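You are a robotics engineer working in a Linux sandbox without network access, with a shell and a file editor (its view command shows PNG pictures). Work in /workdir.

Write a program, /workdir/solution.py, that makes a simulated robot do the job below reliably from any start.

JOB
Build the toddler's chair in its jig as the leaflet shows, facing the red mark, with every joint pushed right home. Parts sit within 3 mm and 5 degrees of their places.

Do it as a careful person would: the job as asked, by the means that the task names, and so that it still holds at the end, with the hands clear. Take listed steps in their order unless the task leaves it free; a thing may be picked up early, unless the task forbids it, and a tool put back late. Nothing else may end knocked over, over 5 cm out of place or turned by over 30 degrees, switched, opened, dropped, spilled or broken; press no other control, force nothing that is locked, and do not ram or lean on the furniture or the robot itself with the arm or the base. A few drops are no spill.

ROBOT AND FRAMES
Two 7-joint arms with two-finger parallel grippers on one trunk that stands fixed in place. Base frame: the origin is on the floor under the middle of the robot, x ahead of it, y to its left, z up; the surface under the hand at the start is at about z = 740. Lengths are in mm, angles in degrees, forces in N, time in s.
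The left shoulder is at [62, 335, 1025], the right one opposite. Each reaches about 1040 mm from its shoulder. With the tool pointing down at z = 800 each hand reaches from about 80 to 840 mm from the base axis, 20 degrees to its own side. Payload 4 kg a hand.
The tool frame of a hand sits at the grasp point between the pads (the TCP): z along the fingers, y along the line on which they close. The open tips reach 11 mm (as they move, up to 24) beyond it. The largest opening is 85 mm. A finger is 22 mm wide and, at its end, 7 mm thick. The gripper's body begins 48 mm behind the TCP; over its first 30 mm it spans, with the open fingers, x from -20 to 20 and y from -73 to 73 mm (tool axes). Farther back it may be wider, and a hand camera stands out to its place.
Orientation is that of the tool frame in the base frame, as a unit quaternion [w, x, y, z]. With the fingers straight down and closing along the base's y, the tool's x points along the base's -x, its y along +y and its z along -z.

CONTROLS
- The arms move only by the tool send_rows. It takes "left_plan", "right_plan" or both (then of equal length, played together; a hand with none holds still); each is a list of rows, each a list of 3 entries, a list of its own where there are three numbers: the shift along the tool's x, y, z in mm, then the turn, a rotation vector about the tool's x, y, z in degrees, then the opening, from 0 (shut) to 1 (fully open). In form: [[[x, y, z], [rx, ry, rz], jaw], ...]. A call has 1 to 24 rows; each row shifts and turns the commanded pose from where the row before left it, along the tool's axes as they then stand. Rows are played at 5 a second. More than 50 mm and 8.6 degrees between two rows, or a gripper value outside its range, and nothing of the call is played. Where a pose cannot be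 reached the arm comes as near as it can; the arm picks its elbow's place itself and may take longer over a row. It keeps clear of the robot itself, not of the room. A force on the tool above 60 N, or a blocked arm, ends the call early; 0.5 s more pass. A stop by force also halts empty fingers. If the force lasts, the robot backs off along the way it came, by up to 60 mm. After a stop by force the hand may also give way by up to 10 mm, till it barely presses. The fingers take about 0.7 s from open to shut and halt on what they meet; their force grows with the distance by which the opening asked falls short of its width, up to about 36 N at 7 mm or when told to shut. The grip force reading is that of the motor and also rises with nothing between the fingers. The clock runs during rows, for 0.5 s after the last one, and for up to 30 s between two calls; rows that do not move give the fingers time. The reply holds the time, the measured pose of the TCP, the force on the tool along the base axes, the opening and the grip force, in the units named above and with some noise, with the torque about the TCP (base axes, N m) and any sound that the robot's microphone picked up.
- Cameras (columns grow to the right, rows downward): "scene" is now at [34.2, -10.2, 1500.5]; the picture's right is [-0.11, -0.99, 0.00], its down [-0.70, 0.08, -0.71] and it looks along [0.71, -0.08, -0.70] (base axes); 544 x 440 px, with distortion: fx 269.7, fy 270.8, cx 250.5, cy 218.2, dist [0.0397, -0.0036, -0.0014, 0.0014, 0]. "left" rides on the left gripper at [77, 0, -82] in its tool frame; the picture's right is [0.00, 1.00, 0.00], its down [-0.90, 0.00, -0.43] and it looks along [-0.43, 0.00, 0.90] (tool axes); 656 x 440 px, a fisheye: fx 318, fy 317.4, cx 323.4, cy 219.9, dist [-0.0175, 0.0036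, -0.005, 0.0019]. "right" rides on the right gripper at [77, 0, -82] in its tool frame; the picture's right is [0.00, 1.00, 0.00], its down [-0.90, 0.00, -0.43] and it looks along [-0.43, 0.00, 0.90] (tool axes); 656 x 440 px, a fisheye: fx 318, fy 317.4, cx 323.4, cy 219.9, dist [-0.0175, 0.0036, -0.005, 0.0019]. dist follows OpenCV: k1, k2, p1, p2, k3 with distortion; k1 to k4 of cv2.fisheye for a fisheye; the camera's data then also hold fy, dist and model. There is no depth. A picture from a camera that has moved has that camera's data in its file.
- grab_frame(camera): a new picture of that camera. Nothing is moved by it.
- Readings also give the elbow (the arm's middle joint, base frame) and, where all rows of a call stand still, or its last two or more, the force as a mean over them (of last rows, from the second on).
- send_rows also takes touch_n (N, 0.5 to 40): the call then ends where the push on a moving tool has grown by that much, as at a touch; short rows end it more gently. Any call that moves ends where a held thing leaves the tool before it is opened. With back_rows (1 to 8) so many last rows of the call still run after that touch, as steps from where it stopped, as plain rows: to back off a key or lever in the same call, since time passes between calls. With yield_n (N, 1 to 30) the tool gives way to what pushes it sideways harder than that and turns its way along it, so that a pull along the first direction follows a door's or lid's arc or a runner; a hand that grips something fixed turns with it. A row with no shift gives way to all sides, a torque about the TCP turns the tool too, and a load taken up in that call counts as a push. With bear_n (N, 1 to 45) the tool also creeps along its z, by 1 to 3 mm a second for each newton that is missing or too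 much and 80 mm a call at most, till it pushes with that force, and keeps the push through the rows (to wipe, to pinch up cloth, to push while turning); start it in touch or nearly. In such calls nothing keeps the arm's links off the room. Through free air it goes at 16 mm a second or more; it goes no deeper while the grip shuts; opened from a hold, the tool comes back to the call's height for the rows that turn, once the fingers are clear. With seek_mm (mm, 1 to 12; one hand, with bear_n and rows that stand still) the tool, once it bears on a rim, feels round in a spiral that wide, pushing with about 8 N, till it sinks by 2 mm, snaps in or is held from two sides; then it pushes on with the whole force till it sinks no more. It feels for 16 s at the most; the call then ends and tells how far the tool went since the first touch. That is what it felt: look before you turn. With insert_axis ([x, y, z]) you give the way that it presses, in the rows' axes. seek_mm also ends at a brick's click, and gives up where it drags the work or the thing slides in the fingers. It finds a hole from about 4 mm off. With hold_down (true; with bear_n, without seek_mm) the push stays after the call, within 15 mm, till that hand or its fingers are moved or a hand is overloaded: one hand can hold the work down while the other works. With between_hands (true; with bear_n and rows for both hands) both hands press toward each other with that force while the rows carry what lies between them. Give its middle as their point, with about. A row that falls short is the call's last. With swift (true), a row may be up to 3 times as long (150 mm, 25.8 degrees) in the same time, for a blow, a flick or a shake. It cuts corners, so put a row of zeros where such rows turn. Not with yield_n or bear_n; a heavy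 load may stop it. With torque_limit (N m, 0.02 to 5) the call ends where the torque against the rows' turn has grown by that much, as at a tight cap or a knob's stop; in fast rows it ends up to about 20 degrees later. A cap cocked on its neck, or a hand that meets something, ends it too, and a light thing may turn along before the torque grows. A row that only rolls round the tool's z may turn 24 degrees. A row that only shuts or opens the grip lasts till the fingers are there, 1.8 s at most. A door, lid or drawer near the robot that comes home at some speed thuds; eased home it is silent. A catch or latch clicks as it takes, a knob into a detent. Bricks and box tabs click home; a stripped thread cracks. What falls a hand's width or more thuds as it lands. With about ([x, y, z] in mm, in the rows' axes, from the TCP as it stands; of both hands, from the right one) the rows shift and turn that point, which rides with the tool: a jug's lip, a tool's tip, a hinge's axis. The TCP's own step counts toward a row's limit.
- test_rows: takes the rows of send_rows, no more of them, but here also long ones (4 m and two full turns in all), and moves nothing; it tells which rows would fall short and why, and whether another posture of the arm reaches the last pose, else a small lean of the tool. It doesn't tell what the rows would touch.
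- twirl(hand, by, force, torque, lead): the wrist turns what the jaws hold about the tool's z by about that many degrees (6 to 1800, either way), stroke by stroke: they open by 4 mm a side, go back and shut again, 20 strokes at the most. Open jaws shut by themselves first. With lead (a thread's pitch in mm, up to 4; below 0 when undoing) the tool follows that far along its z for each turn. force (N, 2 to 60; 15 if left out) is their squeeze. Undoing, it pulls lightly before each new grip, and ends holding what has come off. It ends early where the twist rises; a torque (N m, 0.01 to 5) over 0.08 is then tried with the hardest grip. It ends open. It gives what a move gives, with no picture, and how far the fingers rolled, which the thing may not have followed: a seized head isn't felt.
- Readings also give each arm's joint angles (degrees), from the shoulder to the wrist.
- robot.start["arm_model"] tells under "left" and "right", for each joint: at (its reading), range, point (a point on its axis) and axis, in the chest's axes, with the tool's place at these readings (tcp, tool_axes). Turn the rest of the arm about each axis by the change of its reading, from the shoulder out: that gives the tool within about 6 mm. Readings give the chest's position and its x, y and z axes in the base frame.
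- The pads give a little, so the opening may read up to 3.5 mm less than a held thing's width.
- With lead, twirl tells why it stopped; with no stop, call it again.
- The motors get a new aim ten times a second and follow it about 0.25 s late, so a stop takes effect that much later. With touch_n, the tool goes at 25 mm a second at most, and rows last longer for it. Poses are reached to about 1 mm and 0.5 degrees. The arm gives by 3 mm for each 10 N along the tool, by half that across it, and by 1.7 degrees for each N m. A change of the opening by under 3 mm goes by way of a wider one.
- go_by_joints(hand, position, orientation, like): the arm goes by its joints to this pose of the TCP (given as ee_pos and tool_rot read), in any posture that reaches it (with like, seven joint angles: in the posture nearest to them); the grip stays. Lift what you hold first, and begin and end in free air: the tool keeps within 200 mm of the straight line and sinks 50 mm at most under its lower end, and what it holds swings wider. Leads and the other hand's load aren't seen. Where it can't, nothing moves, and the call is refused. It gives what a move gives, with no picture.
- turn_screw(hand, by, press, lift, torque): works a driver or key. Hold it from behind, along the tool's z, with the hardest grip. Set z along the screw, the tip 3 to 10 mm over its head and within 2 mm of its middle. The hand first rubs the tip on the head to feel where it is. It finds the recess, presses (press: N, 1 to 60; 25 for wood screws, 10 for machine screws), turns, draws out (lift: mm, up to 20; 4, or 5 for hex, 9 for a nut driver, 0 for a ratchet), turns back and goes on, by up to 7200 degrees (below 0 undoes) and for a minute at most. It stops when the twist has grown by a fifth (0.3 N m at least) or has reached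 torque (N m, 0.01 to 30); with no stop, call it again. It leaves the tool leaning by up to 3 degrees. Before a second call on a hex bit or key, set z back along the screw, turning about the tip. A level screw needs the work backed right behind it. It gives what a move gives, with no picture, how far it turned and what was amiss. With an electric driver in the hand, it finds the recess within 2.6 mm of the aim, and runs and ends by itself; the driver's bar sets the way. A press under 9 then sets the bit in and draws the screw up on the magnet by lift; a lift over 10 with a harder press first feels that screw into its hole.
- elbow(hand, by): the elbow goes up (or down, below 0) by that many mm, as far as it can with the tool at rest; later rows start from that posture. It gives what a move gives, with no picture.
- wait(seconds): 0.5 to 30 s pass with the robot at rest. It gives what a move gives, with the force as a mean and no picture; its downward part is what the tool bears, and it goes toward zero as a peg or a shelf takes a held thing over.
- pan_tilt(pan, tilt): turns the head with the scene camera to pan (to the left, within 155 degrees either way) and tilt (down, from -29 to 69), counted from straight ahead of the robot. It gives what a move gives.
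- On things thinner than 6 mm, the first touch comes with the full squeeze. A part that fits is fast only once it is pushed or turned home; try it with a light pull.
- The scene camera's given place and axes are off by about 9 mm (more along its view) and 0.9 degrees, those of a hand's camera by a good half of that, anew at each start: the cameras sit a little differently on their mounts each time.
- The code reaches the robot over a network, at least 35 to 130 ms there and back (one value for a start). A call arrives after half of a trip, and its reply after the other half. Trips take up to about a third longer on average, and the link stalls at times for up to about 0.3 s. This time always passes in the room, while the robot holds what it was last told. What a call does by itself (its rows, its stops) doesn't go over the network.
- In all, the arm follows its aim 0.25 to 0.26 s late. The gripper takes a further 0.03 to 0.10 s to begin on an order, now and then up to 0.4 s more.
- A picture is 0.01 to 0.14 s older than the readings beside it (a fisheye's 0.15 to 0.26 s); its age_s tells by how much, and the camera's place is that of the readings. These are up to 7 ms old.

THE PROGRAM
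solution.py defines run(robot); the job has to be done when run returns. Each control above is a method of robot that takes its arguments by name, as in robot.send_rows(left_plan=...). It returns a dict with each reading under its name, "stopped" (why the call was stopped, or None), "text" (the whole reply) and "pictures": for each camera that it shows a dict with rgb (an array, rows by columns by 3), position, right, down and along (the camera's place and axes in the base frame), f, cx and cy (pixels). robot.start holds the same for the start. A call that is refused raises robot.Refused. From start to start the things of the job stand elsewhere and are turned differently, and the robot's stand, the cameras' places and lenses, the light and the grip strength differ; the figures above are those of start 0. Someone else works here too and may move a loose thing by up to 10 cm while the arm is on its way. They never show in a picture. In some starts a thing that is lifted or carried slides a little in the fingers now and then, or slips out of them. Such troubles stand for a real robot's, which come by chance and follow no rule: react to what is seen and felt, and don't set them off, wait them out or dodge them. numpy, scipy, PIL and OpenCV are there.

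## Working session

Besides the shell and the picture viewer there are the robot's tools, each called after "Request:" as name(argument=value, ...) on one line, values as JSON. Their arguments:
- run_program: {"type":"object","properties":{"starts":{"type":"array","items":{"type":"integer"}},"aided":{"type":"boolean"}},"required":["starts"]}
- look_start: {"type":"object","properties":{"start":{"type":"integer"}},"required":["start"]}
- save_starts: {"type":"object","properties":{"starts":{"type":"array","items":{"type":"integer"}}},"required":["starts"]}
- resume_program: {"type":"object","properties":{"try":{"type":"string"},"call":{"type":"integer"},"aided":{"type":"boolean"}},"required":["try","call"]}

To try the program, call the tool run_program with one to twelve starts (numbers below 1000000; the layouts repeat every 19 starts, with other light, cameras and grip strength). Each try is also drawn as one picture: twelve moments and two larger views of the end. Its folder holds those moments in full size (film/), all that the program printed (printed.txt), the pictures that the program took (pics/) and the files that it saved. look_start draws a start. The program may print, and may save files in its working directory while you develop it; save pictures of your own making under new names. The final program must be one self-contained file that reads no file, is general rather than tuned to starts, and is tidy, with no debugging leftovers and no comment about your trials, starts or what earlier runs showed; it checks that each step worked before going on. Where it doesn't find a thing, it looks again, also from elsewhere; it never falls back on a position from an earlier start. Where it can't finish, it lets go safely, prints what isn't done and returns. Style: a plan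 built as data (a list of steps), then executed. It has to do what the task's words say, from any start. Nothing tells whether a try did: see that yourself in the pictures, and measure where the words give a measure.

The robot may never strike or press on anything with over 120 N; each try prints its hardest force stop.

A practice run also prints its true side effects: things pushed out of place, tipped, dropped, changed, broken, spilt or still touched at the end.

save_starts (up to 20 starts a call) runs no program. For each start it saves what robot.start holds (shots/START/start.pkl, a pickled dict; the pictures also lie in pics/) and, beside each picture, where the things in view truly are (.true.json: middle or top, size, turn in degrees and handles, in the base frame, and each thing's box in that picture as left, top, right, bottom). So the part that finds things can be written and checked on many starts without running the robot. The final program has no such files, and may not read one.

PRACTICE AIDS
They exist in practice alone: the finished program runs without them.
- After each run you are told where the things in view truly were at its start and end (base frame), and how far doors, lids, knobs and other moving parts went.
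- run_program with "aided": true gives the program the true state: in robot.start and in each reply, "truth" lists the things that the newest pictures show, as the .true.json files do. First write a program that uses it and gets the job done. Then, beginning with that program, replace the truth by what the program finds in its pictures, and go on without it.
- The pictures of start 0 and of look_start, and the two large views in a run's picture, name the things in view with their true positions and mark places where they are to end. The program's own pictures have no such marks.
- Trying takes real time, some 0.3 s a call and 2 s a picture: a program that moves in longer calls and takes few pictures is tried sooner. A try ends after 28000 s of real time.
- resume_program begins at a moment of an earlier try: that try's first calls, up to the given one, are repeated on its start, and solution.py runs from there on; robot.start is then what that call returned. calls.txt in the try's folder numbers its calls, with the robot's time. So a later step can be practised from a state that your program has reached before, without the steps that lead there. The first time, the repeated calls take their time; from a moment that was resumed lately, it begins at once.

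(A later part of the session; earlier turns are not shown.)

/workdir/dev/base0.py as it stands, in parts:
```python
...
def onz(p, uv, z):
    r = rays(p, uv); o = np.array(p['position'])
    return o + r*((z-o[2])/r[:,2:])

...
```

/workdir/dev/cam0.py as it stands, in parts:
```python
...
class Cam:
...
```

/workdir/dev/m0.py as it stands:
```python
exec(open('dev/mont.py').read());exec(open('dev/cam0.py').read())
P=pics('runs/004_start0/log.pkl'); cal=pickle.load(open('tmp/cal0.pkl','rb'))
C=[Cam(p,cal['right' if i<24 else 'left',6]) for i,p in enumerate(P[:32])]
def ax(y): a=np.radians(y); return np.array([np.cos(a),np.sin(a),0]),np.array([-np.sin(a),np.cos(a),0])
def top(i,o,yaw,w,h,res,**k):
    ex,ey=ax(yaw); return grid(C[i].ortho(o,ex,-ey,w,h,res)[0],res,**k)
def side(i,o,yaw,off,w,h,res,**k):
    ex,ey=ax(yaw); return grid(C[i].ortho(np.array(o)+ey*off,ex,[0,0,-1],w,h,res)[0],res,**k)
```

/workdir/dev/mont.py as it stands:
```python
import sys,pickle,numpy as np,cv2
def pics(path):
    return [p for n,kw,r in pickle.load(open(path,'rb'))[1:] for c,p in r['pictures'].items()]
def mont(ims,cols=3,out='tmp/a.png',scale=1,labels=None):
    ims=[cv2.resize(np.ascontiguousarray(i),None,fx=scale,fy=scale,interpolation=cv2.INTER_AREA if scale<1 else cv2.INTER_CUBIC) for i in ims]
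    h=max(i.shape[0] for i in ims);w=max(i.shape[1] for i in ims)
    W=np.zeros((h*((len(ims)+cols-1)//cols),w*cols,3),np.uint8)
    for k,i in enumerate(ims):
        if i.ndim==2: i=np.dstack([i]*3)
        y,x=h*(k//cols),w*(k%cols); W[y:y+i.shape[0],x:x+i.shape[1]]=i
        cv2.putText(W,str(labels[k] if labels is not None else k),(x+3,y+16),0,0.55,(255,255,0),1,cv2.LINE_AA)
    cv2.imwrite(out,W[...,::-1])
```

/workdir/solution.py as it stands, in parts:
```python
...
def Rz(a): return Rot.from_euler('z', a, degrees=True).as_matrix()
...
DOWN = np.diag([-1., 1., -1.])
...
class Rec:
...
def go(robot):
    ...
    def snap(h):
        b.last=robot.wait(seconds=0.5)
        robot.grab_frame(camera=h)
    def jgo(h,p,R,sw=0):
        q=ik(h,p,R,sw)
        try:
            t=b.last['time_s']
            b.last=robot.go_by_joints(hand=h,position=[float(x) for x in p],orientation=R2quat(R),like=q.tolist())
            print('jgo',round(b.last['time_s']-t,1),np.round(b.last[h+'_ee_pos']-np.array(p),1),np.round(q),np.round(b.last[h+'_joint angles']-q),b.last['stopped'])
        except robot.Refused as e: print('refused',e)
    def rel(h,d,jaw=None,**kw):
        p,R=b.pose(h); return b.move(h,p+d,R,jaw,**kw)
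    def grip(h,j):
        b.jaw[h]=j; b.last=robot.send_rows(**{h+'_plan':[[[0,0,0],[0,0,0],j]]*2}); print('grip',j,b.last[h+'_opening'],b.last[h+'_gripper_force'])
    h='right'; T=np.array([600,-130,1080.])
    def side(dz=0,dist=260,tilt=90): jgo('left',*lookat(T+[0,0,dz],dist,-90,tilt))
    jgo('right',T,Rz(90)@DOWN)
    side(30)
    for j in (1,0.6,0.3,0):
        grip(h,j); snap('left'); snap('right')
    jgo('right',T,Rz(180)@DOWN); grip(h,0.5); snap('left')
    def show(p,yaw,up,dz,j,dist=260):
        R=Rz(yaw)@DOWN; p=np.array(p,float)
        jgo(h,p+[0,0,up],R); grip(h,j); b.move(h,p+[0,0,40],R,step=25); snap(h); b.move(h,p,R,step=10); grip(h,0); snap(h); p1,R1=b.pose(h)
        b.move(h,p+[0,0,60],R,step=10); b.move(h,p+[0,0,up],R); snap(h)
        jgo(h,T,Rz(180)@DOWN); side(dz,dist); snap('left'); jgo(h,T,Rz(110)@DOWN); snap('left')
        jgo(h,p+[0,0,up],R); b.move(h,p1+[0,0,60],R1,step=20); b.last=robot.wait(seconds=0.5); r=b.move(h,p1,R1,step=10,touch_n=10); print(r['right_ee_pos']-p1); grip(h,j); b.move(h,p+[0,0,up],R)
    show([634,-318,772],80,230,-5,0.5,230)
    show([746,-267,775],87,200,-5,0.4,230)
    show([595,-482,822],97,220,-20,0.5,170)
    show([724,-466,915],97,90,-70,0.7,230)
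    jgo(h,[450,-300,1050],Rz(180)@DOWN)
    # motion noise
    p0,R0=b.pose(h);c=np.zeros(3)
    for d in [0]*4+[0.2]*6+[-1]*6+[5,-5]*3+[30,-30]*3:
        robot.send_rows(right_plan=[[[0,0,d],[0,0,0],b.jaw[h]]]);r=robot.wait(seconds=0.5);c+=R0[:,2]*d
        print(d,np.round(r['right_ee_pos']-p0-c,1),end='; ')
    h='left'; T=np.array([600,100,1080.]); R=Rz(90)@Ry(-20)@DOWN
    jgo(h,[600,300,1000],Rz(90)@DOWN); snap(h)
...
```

View /workdir/tmp/a.png

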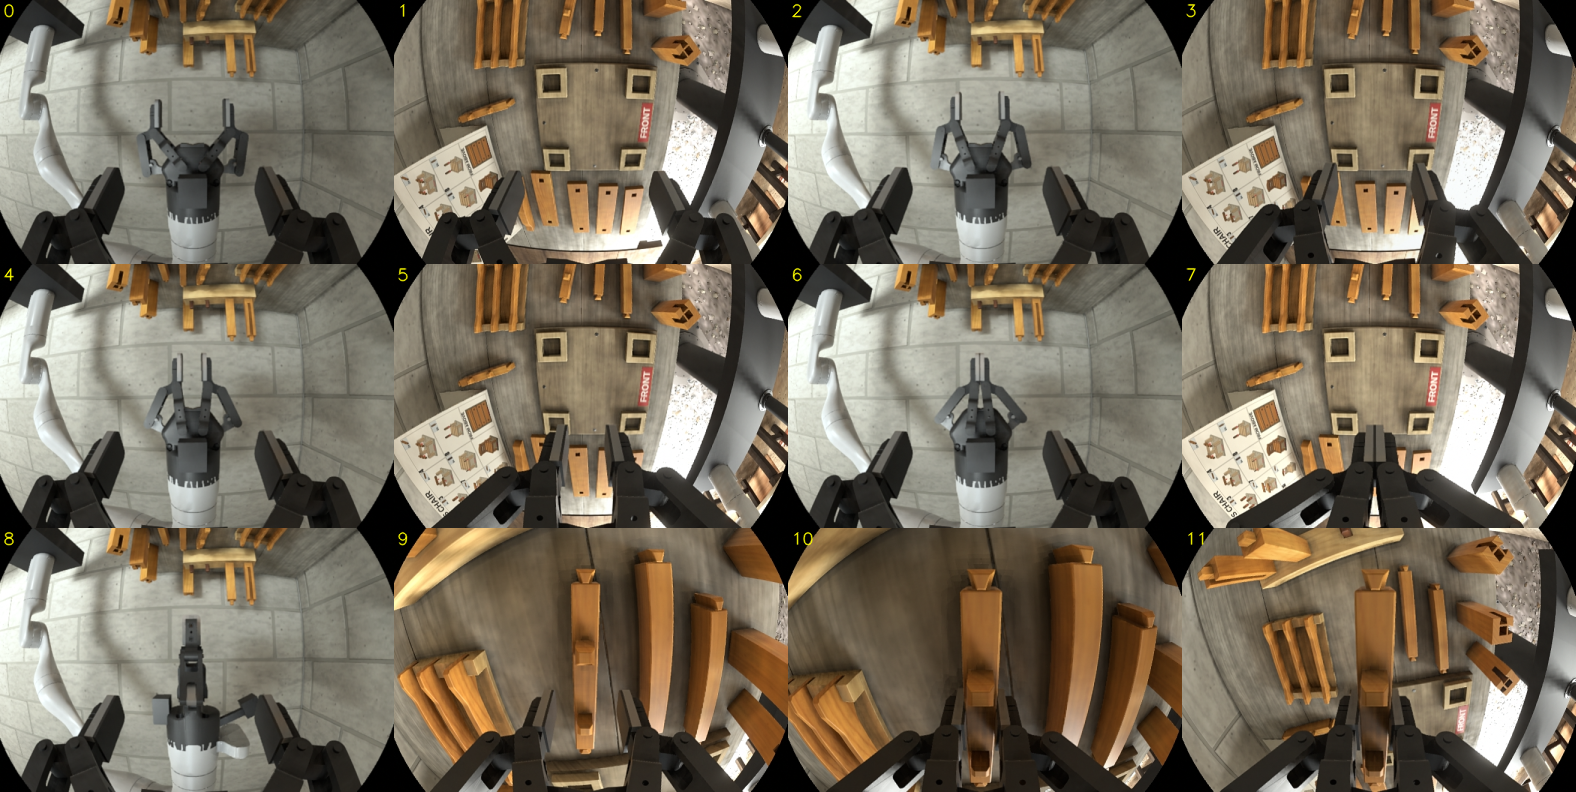

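```bash
cd /workdir; python3 -c "
exec(open('dev/m0.py').read())
P=pics('runs/005_start0/log.pkl'); C=[Cam(p,cal['left',6]) for p in P]
mont([side(i,[600,-130,1180],0,0,240,280,1.7,step=10,big=20) for i in (0,4,6,8)],4)"
python3 - <<'EOF'
s=open('/workdir/solution.py').read()
s=s.replace("""    for j in (1,0.6,0.3,0):
        grip(h,j); snap('left'); snap('right')
    jgo('right',T,Rz(180)@DOWN); grip(h,0.5); snap('left')
""","")
s=s.replace("show([746,-267,775],87,200,-5,0.4,230)","show([746,-267,778],87,160,-5,0.4,230)").replace("show([724,-466,915],97,90","show([724,-466,915],97,75")
open('/workdir/solution.py','w').write(s)
EOF
```

```text
(no output)
```

View /workdir/tmp/a.png

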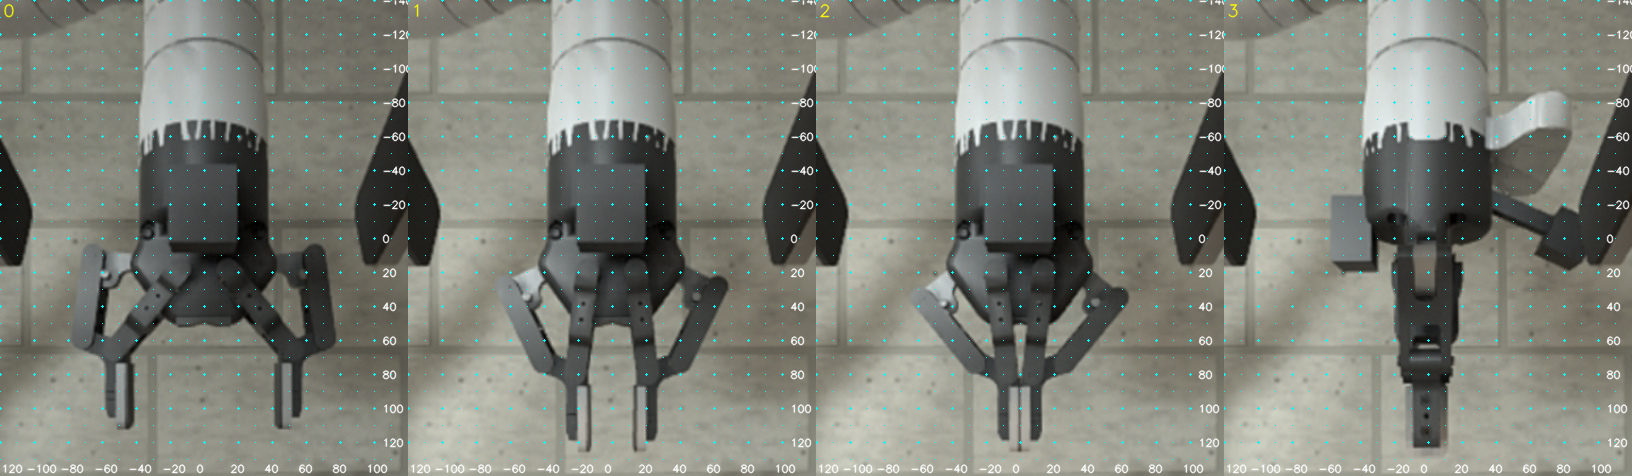

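Request:
run_program(starts=[0], aided=true)

```text
start 0: the program ran to its end; ended at 246 s after 169 calls; force stops 0; side effects: none; picture: runs/006_start0/film.png
truly, at the start (base frame, mm): slotted leg middle [433.0, -223.0, 805.0], turned -44.0 degrees; slotted leg middle [459.0, -314.0, 805.0], turned 180.0 degrees; slotted leg middle [461.0, -416.0, 805.0], turned -139.0 degrees; slotted leg middle [581.0, -570.0, 805.0], turned -89.0 degrees; plain rail middle [520.0, -289.0, 757.0], turned 91.0 degrees; plain rail middle [575.0, -325.0, 757.0], turned -93.0 degrees; pinned rail middle [856.0, -79.0, 765.0], turned 13.0 degrees; pinned rail middle [634.0, -318.0, 765.0], turned -100.0 degrees; seat board middle [454.0, 283.0, 748.0], turned -87.0 degrees; seat board middle [539.0, 269.0, 748.0], turned -90.0 degrees; seat board middle [623.0, 260.0, 748.0], turned -88.0 degrees; seat board middle [728.0, 226.0, 748.0], turned -90.0 degrees; square peg middle [595.0, -482.0, 793.0], turned -83.0 degrees; square peg middle [650.0, -476.0, 793.0], turned -83.0 degrees; grooved post middle [724.0, -466.0, 844.0], turned -83.0 degrees; grooved post middle [788.0, -458.0, 844.0], turned 97.0 degrees
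truly, at the end (base frame, mm): slotted leg middle [433.0, -223.0, 805.0], turned -44.0 degrees; slotted leg middle [459.0, -314.0, 805.0], turned 180.0 degrees; slotted leg middle [461.0, -416.0, 805.0], turned -139.0 degrees; slotted leg middle [581.0, -570.0, 805.0], turned -89.0 degrees; plain rail middle [520.0, -289.0, 757.0], turned 91.0 degrees; plain rail middle [575.0, -325.0, 757.0], turned -93.0 degrees; pinned rail middle [856.0, -79.0, 765.0], turned 13.0 degrees; pinned rail middle [689.0, -323.0, 749.0], turned -94.0 degrees; seat board middle [454.0, 283.0, 748.0], turned -87.0 degrees; seat board middle [539.0, 269.0, 748.0], turned -90.0 degrees; seat board middle [623.0, 260.0, 748.0], turned -88.0 degrees; seat board middle [728.0, 226.0, 748.0], turned -90.0 degrees; square peg middle [596.0, -481.0, 793.0], turned -83.0 degrees; square peg middle [650.0, -475.0, 793.0], turned -83.0 degrees; grooved post middle [724.0, -466.0, 844.0], turned -83.0 degrees; grooved post middle [789.0, -458.0, 844.0], turned 97.0 degrees
0.2  0.1 -0.2] [  5.  63.  -0.  20.   0.  96. -98.] [ 0.  0.  2. -1. -2.  1.  0.] None
grip 0.4 33.9 0.0
grip 0 7.8 35.8
jgo 5.0 [-0.3  0.1  0.2] [ 20.  39.   0.  44.  -0.  97. -20.] [-1. -0. -1.  0.  1. -0. -0.] None
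jgo 0.8 [-0.2 -0.1  0.1] [  6.  37.   0.  75. -68.  75. -72.] [-0. -0. -0.  0.  0. -0. -0.] None
jgo 4.5 [-0.4 -0.1 -0.1] [ 20.  39.   0.  44.  -0.  97. -90.] [ 1. -0.  2.  0. -1. -0.  1.] None
jgo 2.1 [-0.3 -0.1 -0.4] [  5.  63.  -0.  20.   0.  96. -98.] [ 0. -0.  3.  1. -3. -1.  1.] None
[-0.7  0.4  1.6]
grip 0.4 33.7 0.0
jgo 2.5 [-0.6 -0.4 -0.2] [-16.  35.   0.  58.   0.  87. -67.] [-0.  0.  0. -0. -0.  0.  0.] None
grip 0.5 42.9 0.1
grip 0 12.1 35.3
jgo 3.4 [-0.1  0.5  0.2] [ 20.  39.   0.  44.  -0.  97. -20.] [-0. -0. -0.  0.  0. -0.  0.] None
jgo 1.3 [-0.3 -0.2  0. ] [ 12.  39.  -0.  75. -70.  70. -73.] [-1. -0. -2. -0.  1. -1. -0.] None
jgo 4.5 [-0.3  0.3  0.4] [ 20.  39.   0.  44.  -0.  97. -90.] [ 1. -0.  3.  0. -2. -0.  1.] None
jgo 2.8 [-0.3 -0.5  0.6] [-16.  35.   0.  58.   0.  87. -67.] [-0.  0.  0. -0. -0.  0.  0.] None
[0.5 1.2 0.1]
grip 0.5 42.7 0.1
jgo 2.9 [-0.2 -0.2  0.1] [-12.  63.   0.  12.  -0. 105. -71.] [ 0. -0.  3.  1. -2. -1.  0.] None
grip 0.7 59.5 0.0
grip 0 28.1 35.8
jgo 3.6 [0.1 0.  0.5] [ 20.  39.   0.  44.  -0.  97. -20.] [-0. -0. -1.  0.  0. -0. -0.] None
jgo 1.3 [-0.3 -0.2  0.3] [  6.  41.  -0.  81. -71.  72. -63.] [-1. -0. -2.  0.  1. -1. -0.] None
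jgo 4.5 [ 0.6  0.3 -0.5] [ 20.  39.   0.  44.  -0.  97. -90.] [ 1.  0.  2. -1. -1.  1.  1.] None
jgo 2.6 [ 0.1 -0.2  0.4] [-12.  63.   0.  12.  -0. 105. -71.] [ 0. -1.  2.  1. -2. -1.  0.] None
[ 0.9 -0.3  0.8]
grip 0.7 60.2 0.2
jgo 4.2 [ 0.  -0.2  0.6] [ 4. 12.  0. 92. -0. 76. -4.] [-2.  0. -3. -0.  1.  0. -0.] None
0 [ 0.2  0.  -0.3]; 0 [ 0.2 -0.1 -0.3]; 0 [ 0.2  0.  -0.3]; 0 [ 0.2  0.  -0.3]; 0.2 [-0.9  0.3 -0.2]; 0.2 [-1.1 -0.6 -0. ]; 0.2 [-1.   0.2 -0.8]; 0.2 [-0.6 -0.1 -0.4]; 0.2 [-0.6 -0.1 -0.2]; 0.2 [ 0.4 -0.2  0.1]; -1 [ 0.6 -0.1 -0.3]; -1 [0.6 0.8 0.1]; -1 [0.7 0.9 0. ]; -1 [-0.3  1.  -0.2]; -1 [ 0.6 -0.1 -1.2]; -1 [ 0.4 -0.2 -0.7]; 5 [ 0.5  0.9 -1. ]; -5 [ 0.3  0.7 -1.3]; 5 [-0.3  0.8 -1.2]; -5 [-0.7  1.1 -1.8]; 5 [ 0.4  0.8 -1.8]; -5 [ 0.2 -0.2 -1.9]; 30 [ 1.8  0.5 -2.5]; -30 [ 1.1 -0.6 -1.4]; 30 [0.8 0.6 0.1]; -30 [ 0.1 -0.8 -1.9]; 30 [ 1.2  0.1 -0.5]; -30 [-1.  -0.  -1.6]; jgo 64.2 [-0.1  0.1 -0.3] [ 3. 34. -0. 68.  0. 78. 87.] [-1.  0. -2. -0.  1.  0. -1.] None
jgo 3.3 [-0.4 -0.3 -0.5] [ 6. 68.  0. 17. -0. 95. 84.] [-0.  0. -1. -0.  1.  0. -0.] None
```

```bash
cd /workdir; head -8 runs/006_start0/printed.txt | cut -c1-150; python3 -c "
exec(open('dev/m0.py').read())
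P=pics('runs/006_start0/log.pkl'); C=[Cam(p,cal['left',6]) for p in P]
k=dict(step=5,big=10)
a=side(8,[600,-130,1070],0,0,200,60,6,**k)
b=side(13,[600,-130,1060],0,6,50,80,6,**k)
c=side(18,[600,-130,1010],0,14,70,220,4,**k)
d=side(19,[600,-130,1010],0,0,70,220,4,**k)
e=top(21,[810,260,772],90,270,80,3.3,step=10,big=20)
W=np.zeros((880,1760,3),np.uint8);W[:360,:1200]=a;W[360:840,:300]=b;W[:,1200:1480]=c;W[:,1480:]=d;W[360:360+e.shape[0],300:300+e.shape[1]]=e
P=pics('runs/004_start0/log.pkl'); C=[Cam(p,cal['left',6]) for p in P[:32]]
e=top(29,[810,260,740],90,270,76,3.3,step=10,big=20);W[625:625+e.shape[0],300:300+e.shape[1]]=e
cv2.imwrite('tmp/a.png',W[...,::-1])"
```

```text
jgo 3.1 [ 0.3  0.4 -0.3] [  20.   39.    0.   44.   -0.   97. -110.] [ 1.  0.  2. -0. -1.  0.  1.] None
jgo 11.7 [-0.1 -0.2 -0.1] [  3.  35.  -0.  72. -66.  80. -76.] [ 0. -0.  1.  0. -0.  0.  0.] None
jgo 1.8 [ 0.4  0.  -0.1] [   1.   39.    0.   59.   -0.   82. -101.] [ 1.  0.  2. -0. -1.  0.  1.] None
grip 0.5 42.3 0.0
grip 0 18.0 35.8
STOP stopped in row 4 (right hand): the held thing left the tool; the commanded pose is now the measured one
jgo 5.1 [-0.3  0.1  0.3] [ 20.  39.   0.  44.  -0.  97. -20.] [-0. -0.  0.  0. -0. -0. -0.] None
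jgo 1.1 [-0.2 -0.5 -0.3] [  6.  37.   0.  75. -68.  75. -72.] [-0. -0. -0.  0.  0. -0. -0.] None
```

View /workdir/tmp/a.png

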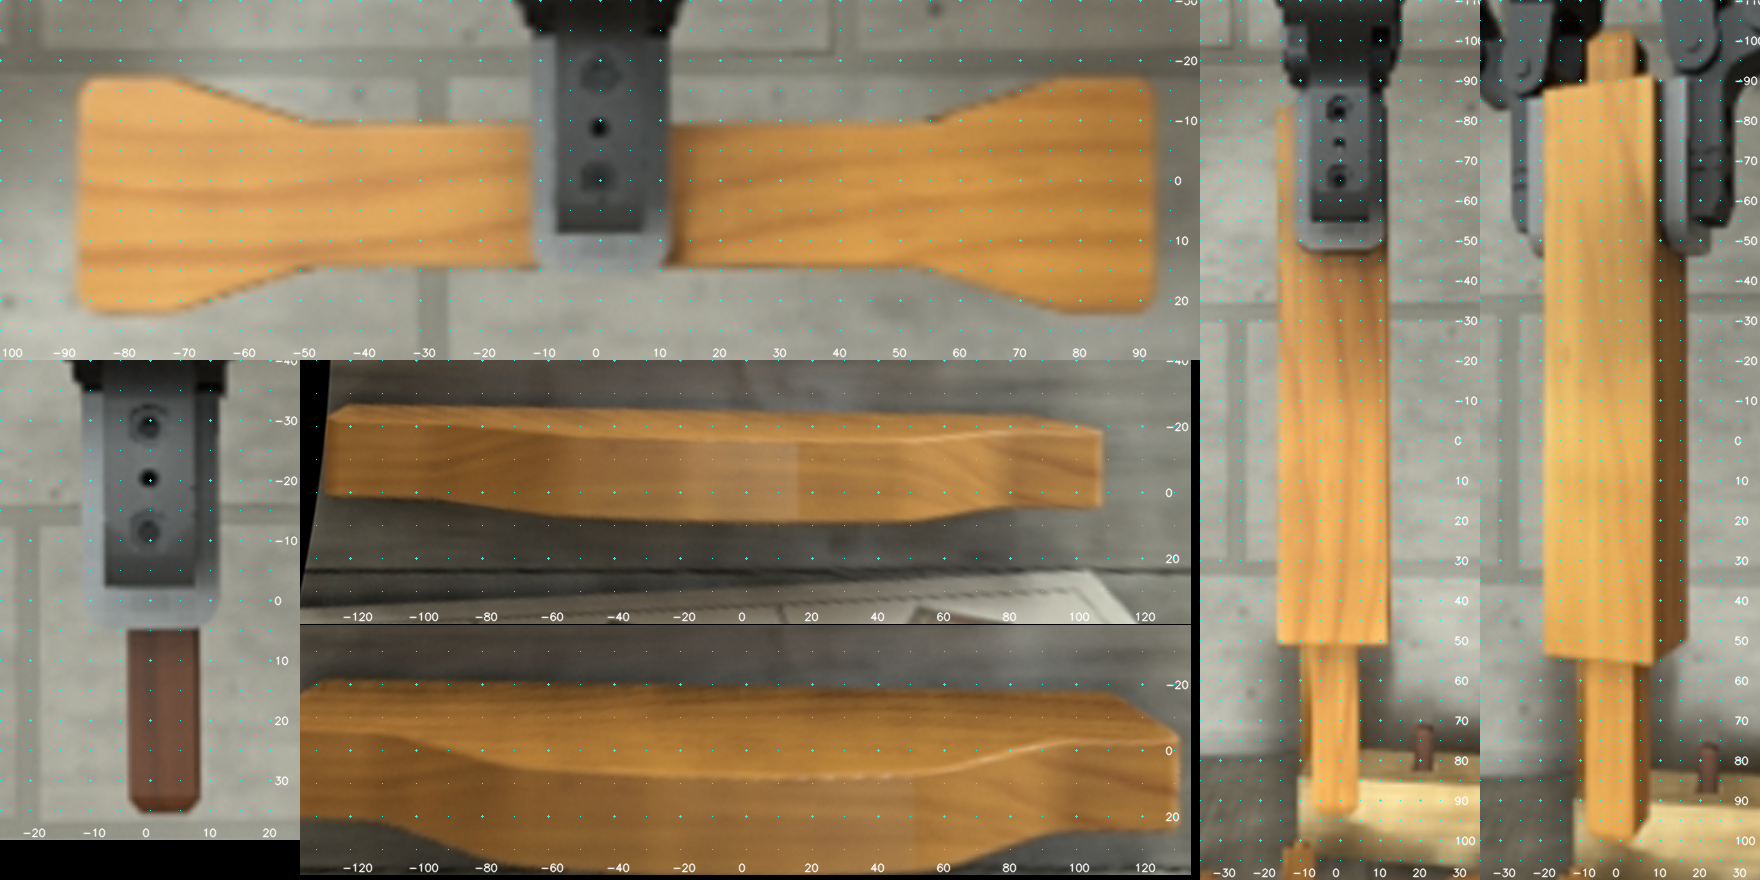

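```bash
mkdir -p /workdir/src; cd /workdir; cat > src/a_geometry.py <<'EOF'
"""Builds the toddler's chair in its jig, step by step as the leaflet shows.

The hand cameras are first calibrated on the jig. Every part is then found by fitting its shape
to the pictures, picked up, measured again in the fingers, set in, pushed home and checked.
Lengths are in mm, angles in degrees, and a pose is a 4 x 4 matrix in the base frame.
"""
import itertools
from dataclasses import dataclass, field

import cv2
import numpy as np
from scipy.spatial import ConvexHull
from scipy.spatial.transform import Rotation

# ---------------------------------------------------------------------------- poses and shapes

UP = np.array([0.0, 0.0, 1.0])
norm = np.linalg.norm


def shift(x=0.0, y=0.0, z=0.0):
    pose = np.eye(4)
    pose[:3, 3] = x, y, z
    return pose


def turn(x=0.0, y=0.0, z=0.0):
    """A turn by the rotation vector (x, y, z)."""
    pose = np.eye(4)
    pose[:3, :3] = cv2.Rodrigues(np.radians([float(x), float(y), float(z)]))[0]
    return pose


def nudge(six):
    return shift(*six[:3]) @ turn(*six[3:])


def inverse(pose):
    back = np.eye(4)
    back[:3, :3] = pose[:3, :3].T
    back[:3, 3] = -pose[:3, 3] @ pose[:3, :3]
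    return back


def apply(pose, points):
    return np.asarray(points, float) @ pose[:3, :3].T + pose[:3, 3]


def turn_of(pose):
    return np.degrees(Rotation.from_matrix(pose[:3, :3]).as_rotvec())


def lean_of(pose):
    """The angle between a pose's z and the vertical."""
    return np.degrees(np.arccos(np.clip(pose[2, 2], -1, 1)))


def unit(vectors):
    return vectors / (norm(vectors, axis=-1, keepdims=True) + 1e-12)


def box(x, y, z):
    """Corners of a box; each span is (low, high) or a half width."""
    spans = [(-span, span) if np.isscalar(span) else span for span in (x, y, z)]
    return np.array(list(itertools.product(*spans)), float)


def prism(outline, low, high):
    """Corners of an outline in x, y drawn out along z."""
    return np.array([(x, y, z) for x, y in outline for z in (low, high)], float)


def plank(outline, half):
    """Corners of an outline in x, z drawn out along y."""
    return np.array([(x, y, z) for x, z in outline for y in (-half, half)], float)


def both_ends(piece):
    return [piece, piece * [-1, 1, 1]]


class Shape:
    """A solid made of convex pieces, with points sampled along its edges and over its faces."""

    def __init__(self, pieces, spacing=2.5):
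        self.pieces = pieces
        self.corners = np.vstack(pieces)
        self.low, self.high = self.corners.min(0), self.corners.max(0)
        self.middle = (self.low + self.high) / 2
        self.radius = norm(self.high - self.low) / 2
        hulls = [ConvexHull(piece) for piece in pieces]
        faces = [np.unique(hull.equations.round(6), axis=0) for hull in hulls]
        most = max(map(len, faces))
        self.planes = np.array([np.resize(face, (most, 4)) for face in faces], np.float32)
        self._sample_edges(hulls, spacing)
        self._sample_faces(hulls)

    def _heights(self, points):
        """Height of the points over every face, as [piece, face, point]."""
        points = np.asarray(points, np.float32).reshape(-1, 3)
        return self.planes[..., :3] @ points.T + self.planes[..., 3:]

    def distance(self, points):
        """A lower bound of the distance to the solid, negative inside it."""
        return self._heights(points).max(1).min(0).reshape(np.shape(points)[:-1])

    def hides(self, eye, points):
        """Whether the solid lies between the eye and each point."""
        start, end = self._heights(eye) + 0.05, self._heights(points) + 0.05
        cross = start / (start - end + 1e-9)
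        enter = np.where(start > 0, np.where(end > 0, 2, cross), 0).max(1)
        leave = np.where(end > 0, cross, 1).min(1)
        return (enter < np.minimum(leave, 1)).any(0)

    def _sample_edges(self, hulls, spacing):
        points, along = [], []
        for hull in hulls:
            for one, neighbours in enumerate(hull.neighbors):
                for other in neighbours[neighbours > one]:
                    if hull.equations[one, :3] @ hull.equations[other, :3] < 0.995:
                        a, b = hull.points[np.intersect1d(*hull.simplices[[one, other]])]
                        count = int(round(norm(b - a) / spacing))
                        points += [a + (b - a) * (i + 0.5) / count for i in range(count)]
                        along += [unit(b - a)] * count
        _, first = np.unique(np.round(points, 1), axis=0, return_index=True)
        points, along = np.array(points)[first], np.array(along)[first]
        # The share of a small ring round an edge that is solid gives the angle between its faces.
        across = unit(np.cross(along, [0.31, 0.53, 0.79]))
        angles = np.linspace(0, 2 * np.pi, 48, endpoint=False)[:, None, None]
        ring = np.cos(angles) * across + np.sin(angles) * np.cross(along, across)
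        solid = self.distance(points + 0.3 * ring) < 1e-3
        share = solid.mean(0)
        real = (abs(share - 0.5) > 0.035) & (share < 0.9)
        self.edge_points, self.edge_along = points[real], along[real]
        self.edge_out = -unit((ring * solid[..., None]).sum(0))[real]
        self.edge_angle = 360 * share[real]

    def _sample_faces(self, hulls, count=700):
        chance = np.random.default_rng(0)
        corners = np.vstack([hull.points[hull.simplices] for hull in hulls])
        out = np.vstack([hull.equations[:, :3] for hull in hulls])
        area = norm(np.cross(corners[:, 1] - corners[:, 0], corners[:, 2] - corners[:, 0]), axis=1)
        which = chance.choice(len(area), count, p=area / area.sum())
        points = (chance.dirichlet([1, 1, 1], count)[..., None] * corners[which]).sum(1)
        self.skin = points[self.distance(points + 0.2 * out[which]) > 0.1]


@dataclass(eq=False)
class Body:
    """A shape at a place."""
    kind: str
    shape: Shape
    pose: np.ndarray

    @property
    def middle(self):
        return apply(self.pose, self.shape.middle)

    def at(self, pose):
        return Body(self.kind, self.shape, pose)

    def distance(self, points):
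        return self.shape.distance(apply(inverse(self.pose), points))

    def hides(self, eye, points):
        off_ray = norm(np.cross(unit(points - eye), self.middle - eye), axis=1)
        hidden = off_ray < self.shape.radius
        if hidden.any():
            back = inverse(self.pose)
            hidden[hidden] = self.shape.hides(apply(back, eye), apply(back, points[hidden]))
        return hidden


EOF
cat > src/b_parts.py <<'EOF'
# ---------------------------------------------------------------------------- the kit

TABLE_Z = 740.0
PLATE, SOCKET = 18.0, 14.0
HALF_PITCH = 95.0
PIN_AT = HALF_PITCH / 3
LEG_HEIGHT, RAIL_HEIGHT, BOARD_HEIGHT, PEG_HEIGHT, SLAT_HEIGHT = 130.0, 34.0, 16.0, 54.0, 39.0
MORTISE = 38.0
TENON, GROOVE_FOOT, POST_SHOULDER, POST_HEIGHT = 44.0, 62.0, 181.0, 197.0


def pin(low, high, foot=0.0):
    """A square pin with a tapered top, and a tapered foot of the given length."""
    return np.vstack([box(6, 6, (low + foot, high - 4)), box(4, 4, (low, high))])


def frame(outer, inner, z):
    """The four sides of a square ring."""
    return (both_ends(box((inner, outer), outer, z))
            + [box(inner, (inner, outer), z), box(inner, (-outer, -inner), z)])


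def leg_pieces():
    """Dovetail slots open toward +x and +y round a square mortise."""
    floor = LEG_HEIGHT - RAIL_HEIGHT
    outlines = [[(-19, -19), (19, -19), (19, -7), (-19, -7)],
                [(9.4, -7), (19, -7), (19, -4.7)],
                [(9.4, 7), (19, 4.7), (19, 19), (9.4, 19)],
                [(6.7, -7), (9.4, -7), (9.4, 9.4), (6.7, 9.4)],
                [(7, 7), (19, 7), (19, 19), (7, 19)]]
    outlines += [[(y, x) for x, y in outline] for outline in outlines[:4]]
    return [box(19, 19, (0, floor))] + [prism(outline, floor, LEG_HEIGHT) for outline in outlines]


def rail_pieces():
    tail = np.vstack([prism([(75.4, -3.9), (75.4, 3.9), (85, -6.2), (85, 6.2)], 4, RAIL_HEIGHT - 4),
                      prism([(75.4, -2), (75.4, 2), (83, -3.8), (83, 3.8)], 0, RAIL_HEIGHT)])
    return [box(75.4, 9, (0, RAIL_HEIGHT))] + both_ends(tail)


def board_pieces():
    z = (0, BOARD_HEIGHT)
    hole = (HALF_PITCH - 7, HALF_PITCH + 7)
    return ([box(120, (7, 28), z), box(120, (-28, -7), z), box(hole[0], 8, z)]
            + both_ends(box((hole[1], 120), 8, z)))


def post_pieces():
    """The groove opens toward +x."""
    z = (TENON, POST_SHOULDER)
    return [pin(0, TENON + 5, foot=3), pin(POST_SHOULDER, POST_HEIGHT),
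            box((-14, 6), 14, z), box(14, (4.6, 14), z), box(14, (-14, -4.6), z),
            box(14, 14, (TENON, GROOVE_FOOT))]


def slat_pieces():
    low, high = SLAT_HEIGHT / 2 - 12, SLAT_HEIGHT / 2 + 12
    end = plank([(50, low), (73, 0), (86, 0), (88.5, 2.5), (88.5, SLAT_HEIGHT - 2.5),
                 (86, SLAT_HEIGHT), (73, SLAT_HEIGHT), (50, high)], 4)
    return [box(50, 4, (low, high))] + both_ends(end)


def top_rail_pieces():
    crown = [(0, 50), (30, 49), (55, 46), (80, 32), (80, 0)]
    return ([plank(crown + [(-x, z) for x, z in crown], 11)]
            + both_ends(box((80, 115), 11, (0, 32))))


def jig_pieces():
    """The red mark lies toward -x."""
    socket = frame(31.7, 19.7, (PLATE, PLATE + SOCKET))
    corners = box(HALF_PITCH, HALF_PITCH, 0)[::2]
    return [box(134, 134, (0, PLATE))] + [side + corner for corner in corners for side in socket]


SHAPES = {
    "leg": Shape(leg_pieces()),
    "plain rail": Shape(rail_pieces()),
    "pinned rail": Shape(rail_pieces() + both_ends(pin(RAIL_HEIGHT, 50) + [PIN_AT, 0, 0])),
    "board": Shape(board_pieces()),
    "peg": Shape([pin(0, PEG_HEIGHT, foot=3)], 1.5),
    "post": Shape(post_pieces()),
    "slat": Shape(slat_pieces()),
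    "top rail": Shape(top_rail_pieces()),
    "jig": Shape(jig_pieces(), 5),
    "stand": Shape([box(122, 27, (0, 50))], 5),
    "rack": Shape([box(80, 57, (0, 6))] + both_ends(box((66, 80), 57, (6, 24))), 5),
}


EOF
cat > src/c_vision.py <<'EOF'
# ---------------------------------------------------------------------------- seeing

def finger_reach(opening):
    """How far the finger tips stand beyond the TCP."""
    return float(np.interp(opening, [0, 25, 50, 70, 85], [24.3, 24.0, 21.0, 16.5, 11.0]))


def finger_pieces(opening):
    """Pad, knuckle and linkage of both fingers, and the palm, in the tool frame."""
    half, tip = opening / 2, finger_reach(opening)
    elbow_y, elbow_z = (np.interp(opening, [0, 85], ends) for ends in ([64, 73], [-68, -92]))
    linkage = np.vstack([box(17, (half + 3, half + 32), (tip - 52, tip - 45)),
                         box(20, (5, 20), (-85, -70)), box(17, (20, elbow_y), (elbow_z - 5, elbow_z + 5))])
    side = [box(11, (half, half + 7), (tip - 38, tip)),
            box(8, (half + 6, half + 14), (tip - 38, tip - 6)),
            box(14, (half + 1, half + 18), (tip - 50, tip - 38)), linkage]
    return side + [piece * [1, -1, 1] for piece in side] + [box(20, 25, (-100, -49))]


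def sample(image, pixels):
    """The image read between its pixels; zero outside."""
    flat = np.asarray(pixels, np.float32).reshape(-1, 2)
    padded = np.resize(flat, (-(-len(flat) // 512) or 1, 512, 2))
    values = cv2.remap(image, padded, None, cv2.INTER_LINEAR)
    return values.reshape(-1, *image.shape[2:])[:len(flat)].reshape(*pixels.shape[:-1], *image.shape[2:])


def edge_field(tone):
    """Edge strength from 0 to 1, times the cosine and sine of twice the edge's direction."""
    gx, gy = (cv2.Scharr(tone, -1, *order, scale=1 / 32) for order in ((1, 0), (0, 1)))
    xx, yy, xy = (gx * gx).sum(2), (gy * gy).sum(2), (gx * gy).sum(2)
    return np.dstack([xx - yy, 2 * xy]) / (xx + yy + 0.05 ** 2)[..., None]


class Mount:
    """The error of a hand camera's given place, as a shift and turn in its own axes."""

    def __init__(self):
        self.error = np.zeros(6)


class View:
    """One picture of a hand's fisheye camera."""

    def __init__(self, picture, mount, blockers=()):
        self.mount, self.blockers = mount, list(blockers)
        self.given = shift(*picture["position"])
        axes = np.transpose([picture["right"], picture["down"], picture["along"]])
        self.given[:3, :3] = Rotation.from_matrix(axes).as_matrix()
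        self.focal = np.array([picture["f"], picture["fy"]])
        self.centre = np.array([picture["cx"], picture["cy"]])
        self.lens = np.r_[picture["dist"][::-1], 1.0]
        self.rgb = picture["rgb"]
        self.size = np.array(self.rgb.shape[1::-1])
        red, green, blue = cv2.split(np.log(cv2.GaussianBlur(self.rgb.astype(np.float32), (0, 0), 0.7) + 60))
        self.tone = np.dstack([0.45 * red + 0.85 * green + 0.2 * blue, red - blue, 1.5 * (red - green)])
        self._edges = {}

    @property
    def pose(self):
        return self.given @ nudge(self.mount.error)

    @property
    def eye(self):
        return self.pose[:3, 3]

    def project(self, points):
        seen = apply(inverse(self.pose), points)
        off_axis = np.hypot(seen[..., 0], seen[..., 1]) + 1e-9
        angle = np.minimum(np.arctan2(off_axis, seen[..., 2]), 1.5)
        scale = angle * np.polyval(self.lens, angle * angle) / off_axis
        return seen[..., :2] * scale[..., None] * self.focal + self.centre

    def within(self, pixels, margin=4):
        return (((pixels > margin) & (pixels < self.size - 1 - margin)).all(-1)
                & (norm(pixels - self.centre, axis=-1) < self.size[0] / 2 - margin))

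    def sees(self, points, bodies=()):
        """Which points are in the picture and hidden neither by the hands nor by the bodies."""
        seen, eye = self.within(self.project(points)), self.eye
        for body in [*bodies, *self.blockers]:
            if seen.any():
                seen[seen] = ~body.hides(eye, points[seen])
        return seen

    def edges(self, blur):
        if blur not in self._edges:
            self._edges[blur] = cv2.GaussianBlur(edge_field(self.tone), (0, 0), blur)
        return self._edges[blur]


class Outline:
    """The edges of a body that one view should show."""

    def __init__(self, view, body, others=()):
        shape, axes = body.shape, body.pose[:3, :3]
        points = apply(body.pose, shape.edge_points)
        rays = unit(points - view.eye) @ axes
        sideways = np.cross(rays, shape.edge_along)
        grazing = abs((unit(sideways) * shape.edge_out).sum(1))
        contour = (shape.edge_angle < 180) & (grazing > np.sin(np.radians(shape.edge_angle / 2)))
        use = (contour | (abs(shape.edge_angle - 180) > 60)) & (norm(sideways, axis=1) > 0.25)
        use[use] = view.sees(points[use], [body, *others])
        self.view, self.contour = view, contour[use]
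        self.points, self.along = shape.edge_points[use], shape.edge_along[use]
        # Foreshortened and distant edges count for less, and so do mere creases.
        pixels_per_mm = norm(sideways, axis=1) * view.focal[0] / norm(points - view.eye, axis=1)
        self.weight = (np.minimum(pixels_per_mm, 2.0) * np.where(contour, 1.0, 0.5))[use]

    def drawn(self, poses):
        """Pixels of the edge points and the normals there, for one pose or a stack of them."""
        axes, place = np.swapaxes(poses[..., :3, :3], -1, -2), poses[..., None, :3, 3]
        pixels = self.view.project(self.points @ axes + place)
        tangent = unit(self.view.project((self.points + 0.5 * self.along) @ axes + place) - pixels)
        return pixels, tangent[..., ::-1] * [1, -1]

    def support(self, poses, blur):
        """How well each edge point lies on an edge of the picture, from -1 to 1."""
        pixels, normal = self.drawn(poses)
        edges = sample(self.view.edges(blur), pixels)
        nx, ny = normal[..., 0], normal[..., 1]
        return edges[..., 0] * (nx * nx - ny * ny) + edges[..., 1] * 2 * nx * ny

    def match(self, pose, reach):
        """Finds the picture's edge beside each edge point, within reach pixels."""
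        pixels, self.normal = self.drawn(pose)
        offsets = np.arange(-reach - 1, reach + 1.01, 0.5)
        line = pixels[:, None] + offsets[:, None] * self.normal[:, None]
        tangent = self.normal[:, None, ::-1] * [1, -1]
        profile = sum(sample(self.view.tone, line + k * tangent) for k in (-1.5, 0, 1.5)) / 3
        slope = norm(profile[:, 2:] - profile[:, :-2], axis=2)
        before, here, after, offsets = slope[:, :-2], slope[:, 1:-1], slope[:, 2:], offsets[2:-2]
        peaks = (here >= before) & (here > after) & self.view.within(line[:, 2:-2], 2)
        merit = peaks * here / (here + 0.15) * np.exp(-(offsets / reach) ** 2)
        best = np.arange(len(pixels)), merit.argmax(1)
        before, here, after = before[best], here[best], after[best]
        between = np.clip(0.25 * (after - before) / (2 * here - before - after + 1e-9), -0.5, 0.5)
        self.found = pixels + (offsets[best[1]] + between)[:, None] * self.normal
        self.trust = peaks[best] * here ** 2 / (here ** 2 + 0.05 ** 2)

    def misses(self, pose):
        return ((self.view.project(apply(pose, self.points)) - self.found) * self.normal).sum(1)


def fit(body, views, spread, others=(), reaches=(5, 3, 2, 2), about=None, mounts=()):
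    """The body moved so that its edges lie on those of the views.

    spread is how far it may be expected to shift and turn in the frame about (by default the base
    axes at its middle). The errors of the given camera mounts are fitted along with it.
    """
    about = shift(*body.middle) if about is None else about
    spread = np.r_[spread, np.tile([6, 6, 6, 1, 1, 1], len(mounts))] + 1e-4
    state = np.concatenate([np.zeros(6)] + [mount.error for mount in mounts])

    def adopt(values):
        for i, mount in enumerate(mounts, 1):
            mount.error = values[6 * i:6 * i + 6].copy()
        return about @ nudge(values[:6]) @ inverse(about) @ body.pose

    def misses(values):
        pose = adopt(values)
        return np.concatenate([outline.misses(pose) for outline in outlines])

    for i, reach in enumerate(reaches):
        pose = adopt(state)
        if i % 2 == 0:
            outlines = outlines_of(body.at(pose), views, others)
        if not outlines:
            break
        for outline in outlines:
            outline.match(pose, reach)
        weight = np.concatenate([outline.weight * outline.trust for outline in outlines]) / 2
        miss = misses(state)
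        slopes = np.transpose([(misses(state + 0.01 * step) - miss) / 0.01 for step in np.eye(len(state))])
        change = np.zeros(len(state))
        for scale in (0.5 * reach, 0.35 * reach, 0.25 * reach):
            weighted = slopes.T * weight / (1 + ((miss + slopes @ change) / scale) ** 2)
            change = -np.linalg.solve(weighted @ slopes + np.diag(spread ** -2),
                                      weighted @ miss + state / spread ** 2)
        state = state + change
    return body.at(adopt(state))


def outlines_of(body, views, others=()):
    outlines = [Outline(view, body, others) for view in views]
    return [outline for outline in outlines if len(outline.points) > 5]


def agreement(body, views, others=()):
    """The share of the body's visible edges that the views confirm, and how much edge that is."""
    hits = total = 0.0
    for outline in outlines_of(body, views, others):
        outline.match(body.pose, 2)
        close = np.exp(-(outline.misses(body.pose) / 1.2) ** 2)
        hits += (outline.weight * outline.trust * close).sum()
        total += outline.weight.sum()
    return hits / (total + 5), total


def settle(body, views, spread, others=(), about=None, tries=250):
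    """A random search within spread for the pose with most edge support, as a start for fit."""
    chance = np.random.default_rng(1)
    about = shift(*body.middle) if about is None else about
    best = np.zeros((1, 6))
    start = inverse(about) @ body.pose
    for blur, share in ((3.0, 1.0), (2.0, 0.4), (1.2, 0.15)):
        outlines = outlines_of(body.at(about @ nudge(best[0]) @ start), views, others)
        if not outlines:
            break
        trials = np.resize(best, (tries, 6)) + chance.uniform(-share, share, (tries, 6)) * spread
        trials = np.vstack([best, trials])
        poses = np.tile(np.eye(4), (len(trials), 1, 1))
        poses[:, :3, :3] = Rotation.from_rotvec(np.radians(trials[:, 3:])).as_matrix()
        poses[:, :3, 3] = trials[:, :3]
        merit = sum(outline.support(about @ poses @ start, blur) @ outline.weight for outline in outlines)
        best = trials[np.argsort(-merit)[:8]]
    return body.at(about @ nudge(best[0]) @ start)


EOF
cat > dev/h.py <<'EOF'
import glob,pickle,time,sys,os
for f in sorted(glob.glob('/workdir/src/[a-y]_*.py')): exec(compile(open(f).read(),f,'exec'))
exec(open('/workdir/dev/mont.py').read())
np.set_printoptions(precision=2,suppress=True,linewidth=160)
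def tool_of(r,h):
    q=r[h+'_tool_rot'];T=shift(*r[h+'_ee_pos']);T[:3,:3]=Rotation.from_quat([*q[1:],q[0]]).as_matrix();return T
def load_views(path,mounts):
    V=[];last=None
    for n,kw,r in pickle.load(open(path,'rb')):
        if 'time_s' in r: last=r
        if n=='start': continue
        for c,p in r.get('pictures',{}).items():
            if c=='scene': continue
            v=View(p,mounts[c],[Body('hand',Shape(finger_pieces(last[c+'_opening']),50),tool_of(last,c))]); v.hand=c; v.reading=last; v.truth=r.get('truth'); V.append(v)
    return V
def overlay(v,bodies,zoom=3,crop=True,others=(),size=None):
    im=cv2.resize(v.rgb,None,fx=zoom,fy=zoom,interpolation=cv2.INTER_CUBIC);A=[]
    for b in bodies:
        o=Outline(v,b,[x for x in [*bodies,*others] if x is not b])
        if not len(o.points): continue
        px,_=o.drawn(b.pose);px=(px+.5)*zoom-.5;A.append(px)
        for p,c in zip(px,o.contour): cv2.circle(im,(int(round(p[0])),int(round(p[1]))),1 if zoom>1.5 else 0,(0,255,255) if c else (255,0,255),-1)
    if crop and A:
        A=np.vstack(A);lo=np.maximum(A.min(0)-8*zoom,0).astype(int);hi=(A.max(0)+8*zoom).astype(int);im=im[lo[1]:hi[1],lo[0]:hi[0]]
        if im.shape[0]>im.shape[1]: im=np.rot90(im)
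    if size:
        k=min(size[0]/im.shape[1],size[1]/im.shape[0]); im=cv2.resize(np.ascontiguousarray(im),None,fx=k,fy=k,interpolation=cv2.INTER_AREA)
    return im
def B(kind,x,y,z,yaw): return Body(kind,SHAPES[kind],shift(x,y,z)@turn(z=yaw))
def desc(b): return f"{b.kind} {b.pose[:3,3]} yaw {np.degrees(np.arctan2(b.pose[1,0],b.pose[0,0])):.2f} lean {lean_of(b.pose):.2f}"
def dimfit(make,d0,pose,views,others=(),spread=(3,3,0,0,0,2),its=4):
    """fits dimensions by moving the sampled edge points with the nearest corners"""
    from scipy.optimize import minimize
    d=np.array(d0,float);b=Body('x',Shape(make(*d)),pose)
    def sc(d,b):
        bb=Body('x',Shape(make(*d)),b.pose);bb=fit(bb,views,spread,others,reaches=(2,2));return agreement(bb,views,others)[0],bb
    best,b=sc(d,b)
    for st in (1,0.5,0.25)[:its]:
        for i in range(len(d)):
            for sg in (1,-1):
                moved=False
                while True:
                    e=d.copy();e[i]+=sg*st;s,bb=sc(e,b)
                    if s>best: best,b,d,moved=s,bb,e,True
                    else: break
                if moved: break
    print('dims',d,'score',round(best,3),desc(b));return b
EOF
cat > dev/t1.py <<'EOF'
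exec(open('dev/h.py').read())
M={'left':Mount(),'right':Mount()}
V=load_views('runs/004_start0/log.pkl',M)
t=time.time()
JV=[V[i] for i in (0,4,5,6,24,25,26,27)]
j=fit(B('jig',583,-42,740,1),JV,[20,20,3,0,0,5],reaches=(12,10,8,6,4,3,2,2),mounts=list(M.values()))
print(desc(j),M['left'].error,M['right'].error,agreement(j,JV),time.time()-t)
pickle.dump({h:m.error for h,m in M.items()},open('tmp/cal1.pkl','wb'))
ims=[]
for b,ids in [(B('leg',459,-314,740,180),(12,10,11,13,14)),(B('pinned rail',634,-318,740,-100),(15,16,13,10)),(B('plain rail',575,-325,740,-93),(16,15,11)),(B('board',623,260,740,-88),(28,31,24)),(B('post',788,-458,746,97),(21,22,23,19)),(B('peg',650,-476,766,-83),(21,22,23)),(B('slat',746,-269,746,87),(19,17,18,16)),(B('top rail',803,252,740,90),(30,29,31)),(B('stand',692,-471,740,7),(21,22,23)),(B('rack',791,-271,740,87),(18,17,19,16))]:
    vs=[V[i] for i in ids];t=time.time()
    f=fit(settle(b,vs,[6,6,0,0,0,3]),vs,[5,5,3,0,0,3]);print(desc(f),np.round(agreement(f,vs),2),round(time.time()-t,2))
    ims.append(overlay(vs[0],[f],size=(640,300)))
mont(ims,3)
EOF
python3 dev/t1.py
```

```text
jig [579.29 -44.69 739.89] yaw 0.83 lean 0.00 [ 2.14 -2.53  4.02 -1.15  0.17 -0.37] [-2.71 -1.91 -2.27  0.4   0.94 -1.01] (np.float64(0.6666441984468295), np.float64(3810.9644802259286)) 0.31703805923461914
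leg [ 458.42 -313.9   740.54] yaw -177.83 lean 0.00 [   0.38 1417.31] 0.44
pinned rail [ 633.78 -316.09  740.54] yaw -99.57 lean 0.00 [   0.6  1169.41] 0.28
plain rail [ 573.44 -324.43  738.86] yaw -91.71 lean 0.00 [  0.61 743.81] 0.1
board [622.54 260.26 738.18] yaw -87.02 lean 0.00 [  0.66 947.85] 0.29
post [ 786.84 -458.07  744.23] yaw 99.18 lean 0.00 [   0.55 1154.25] 0.4
peg [ 647.32 -477.13  765.18] yaw -81.13 lean 0.00 [  0.53 218.42] 0.06
slat [ 749.57 -267.19  748.51] yaw 86.33 lean 0.00 [   0.59 1163.89] 0.22
top rail [801.38 249.21 741.08] yaw 90.05 lean 0.00 [   0.4  1107.34] 0.22
stand [ 689.69 -470.3   743.01] yaw 8.17 lean 0.00 [  0.56 445.93] 0.08
rack [ 789.03 -263.8   739.69] yaw 86.48 lean 0.00 [  0.37 869.99] 0.12
```

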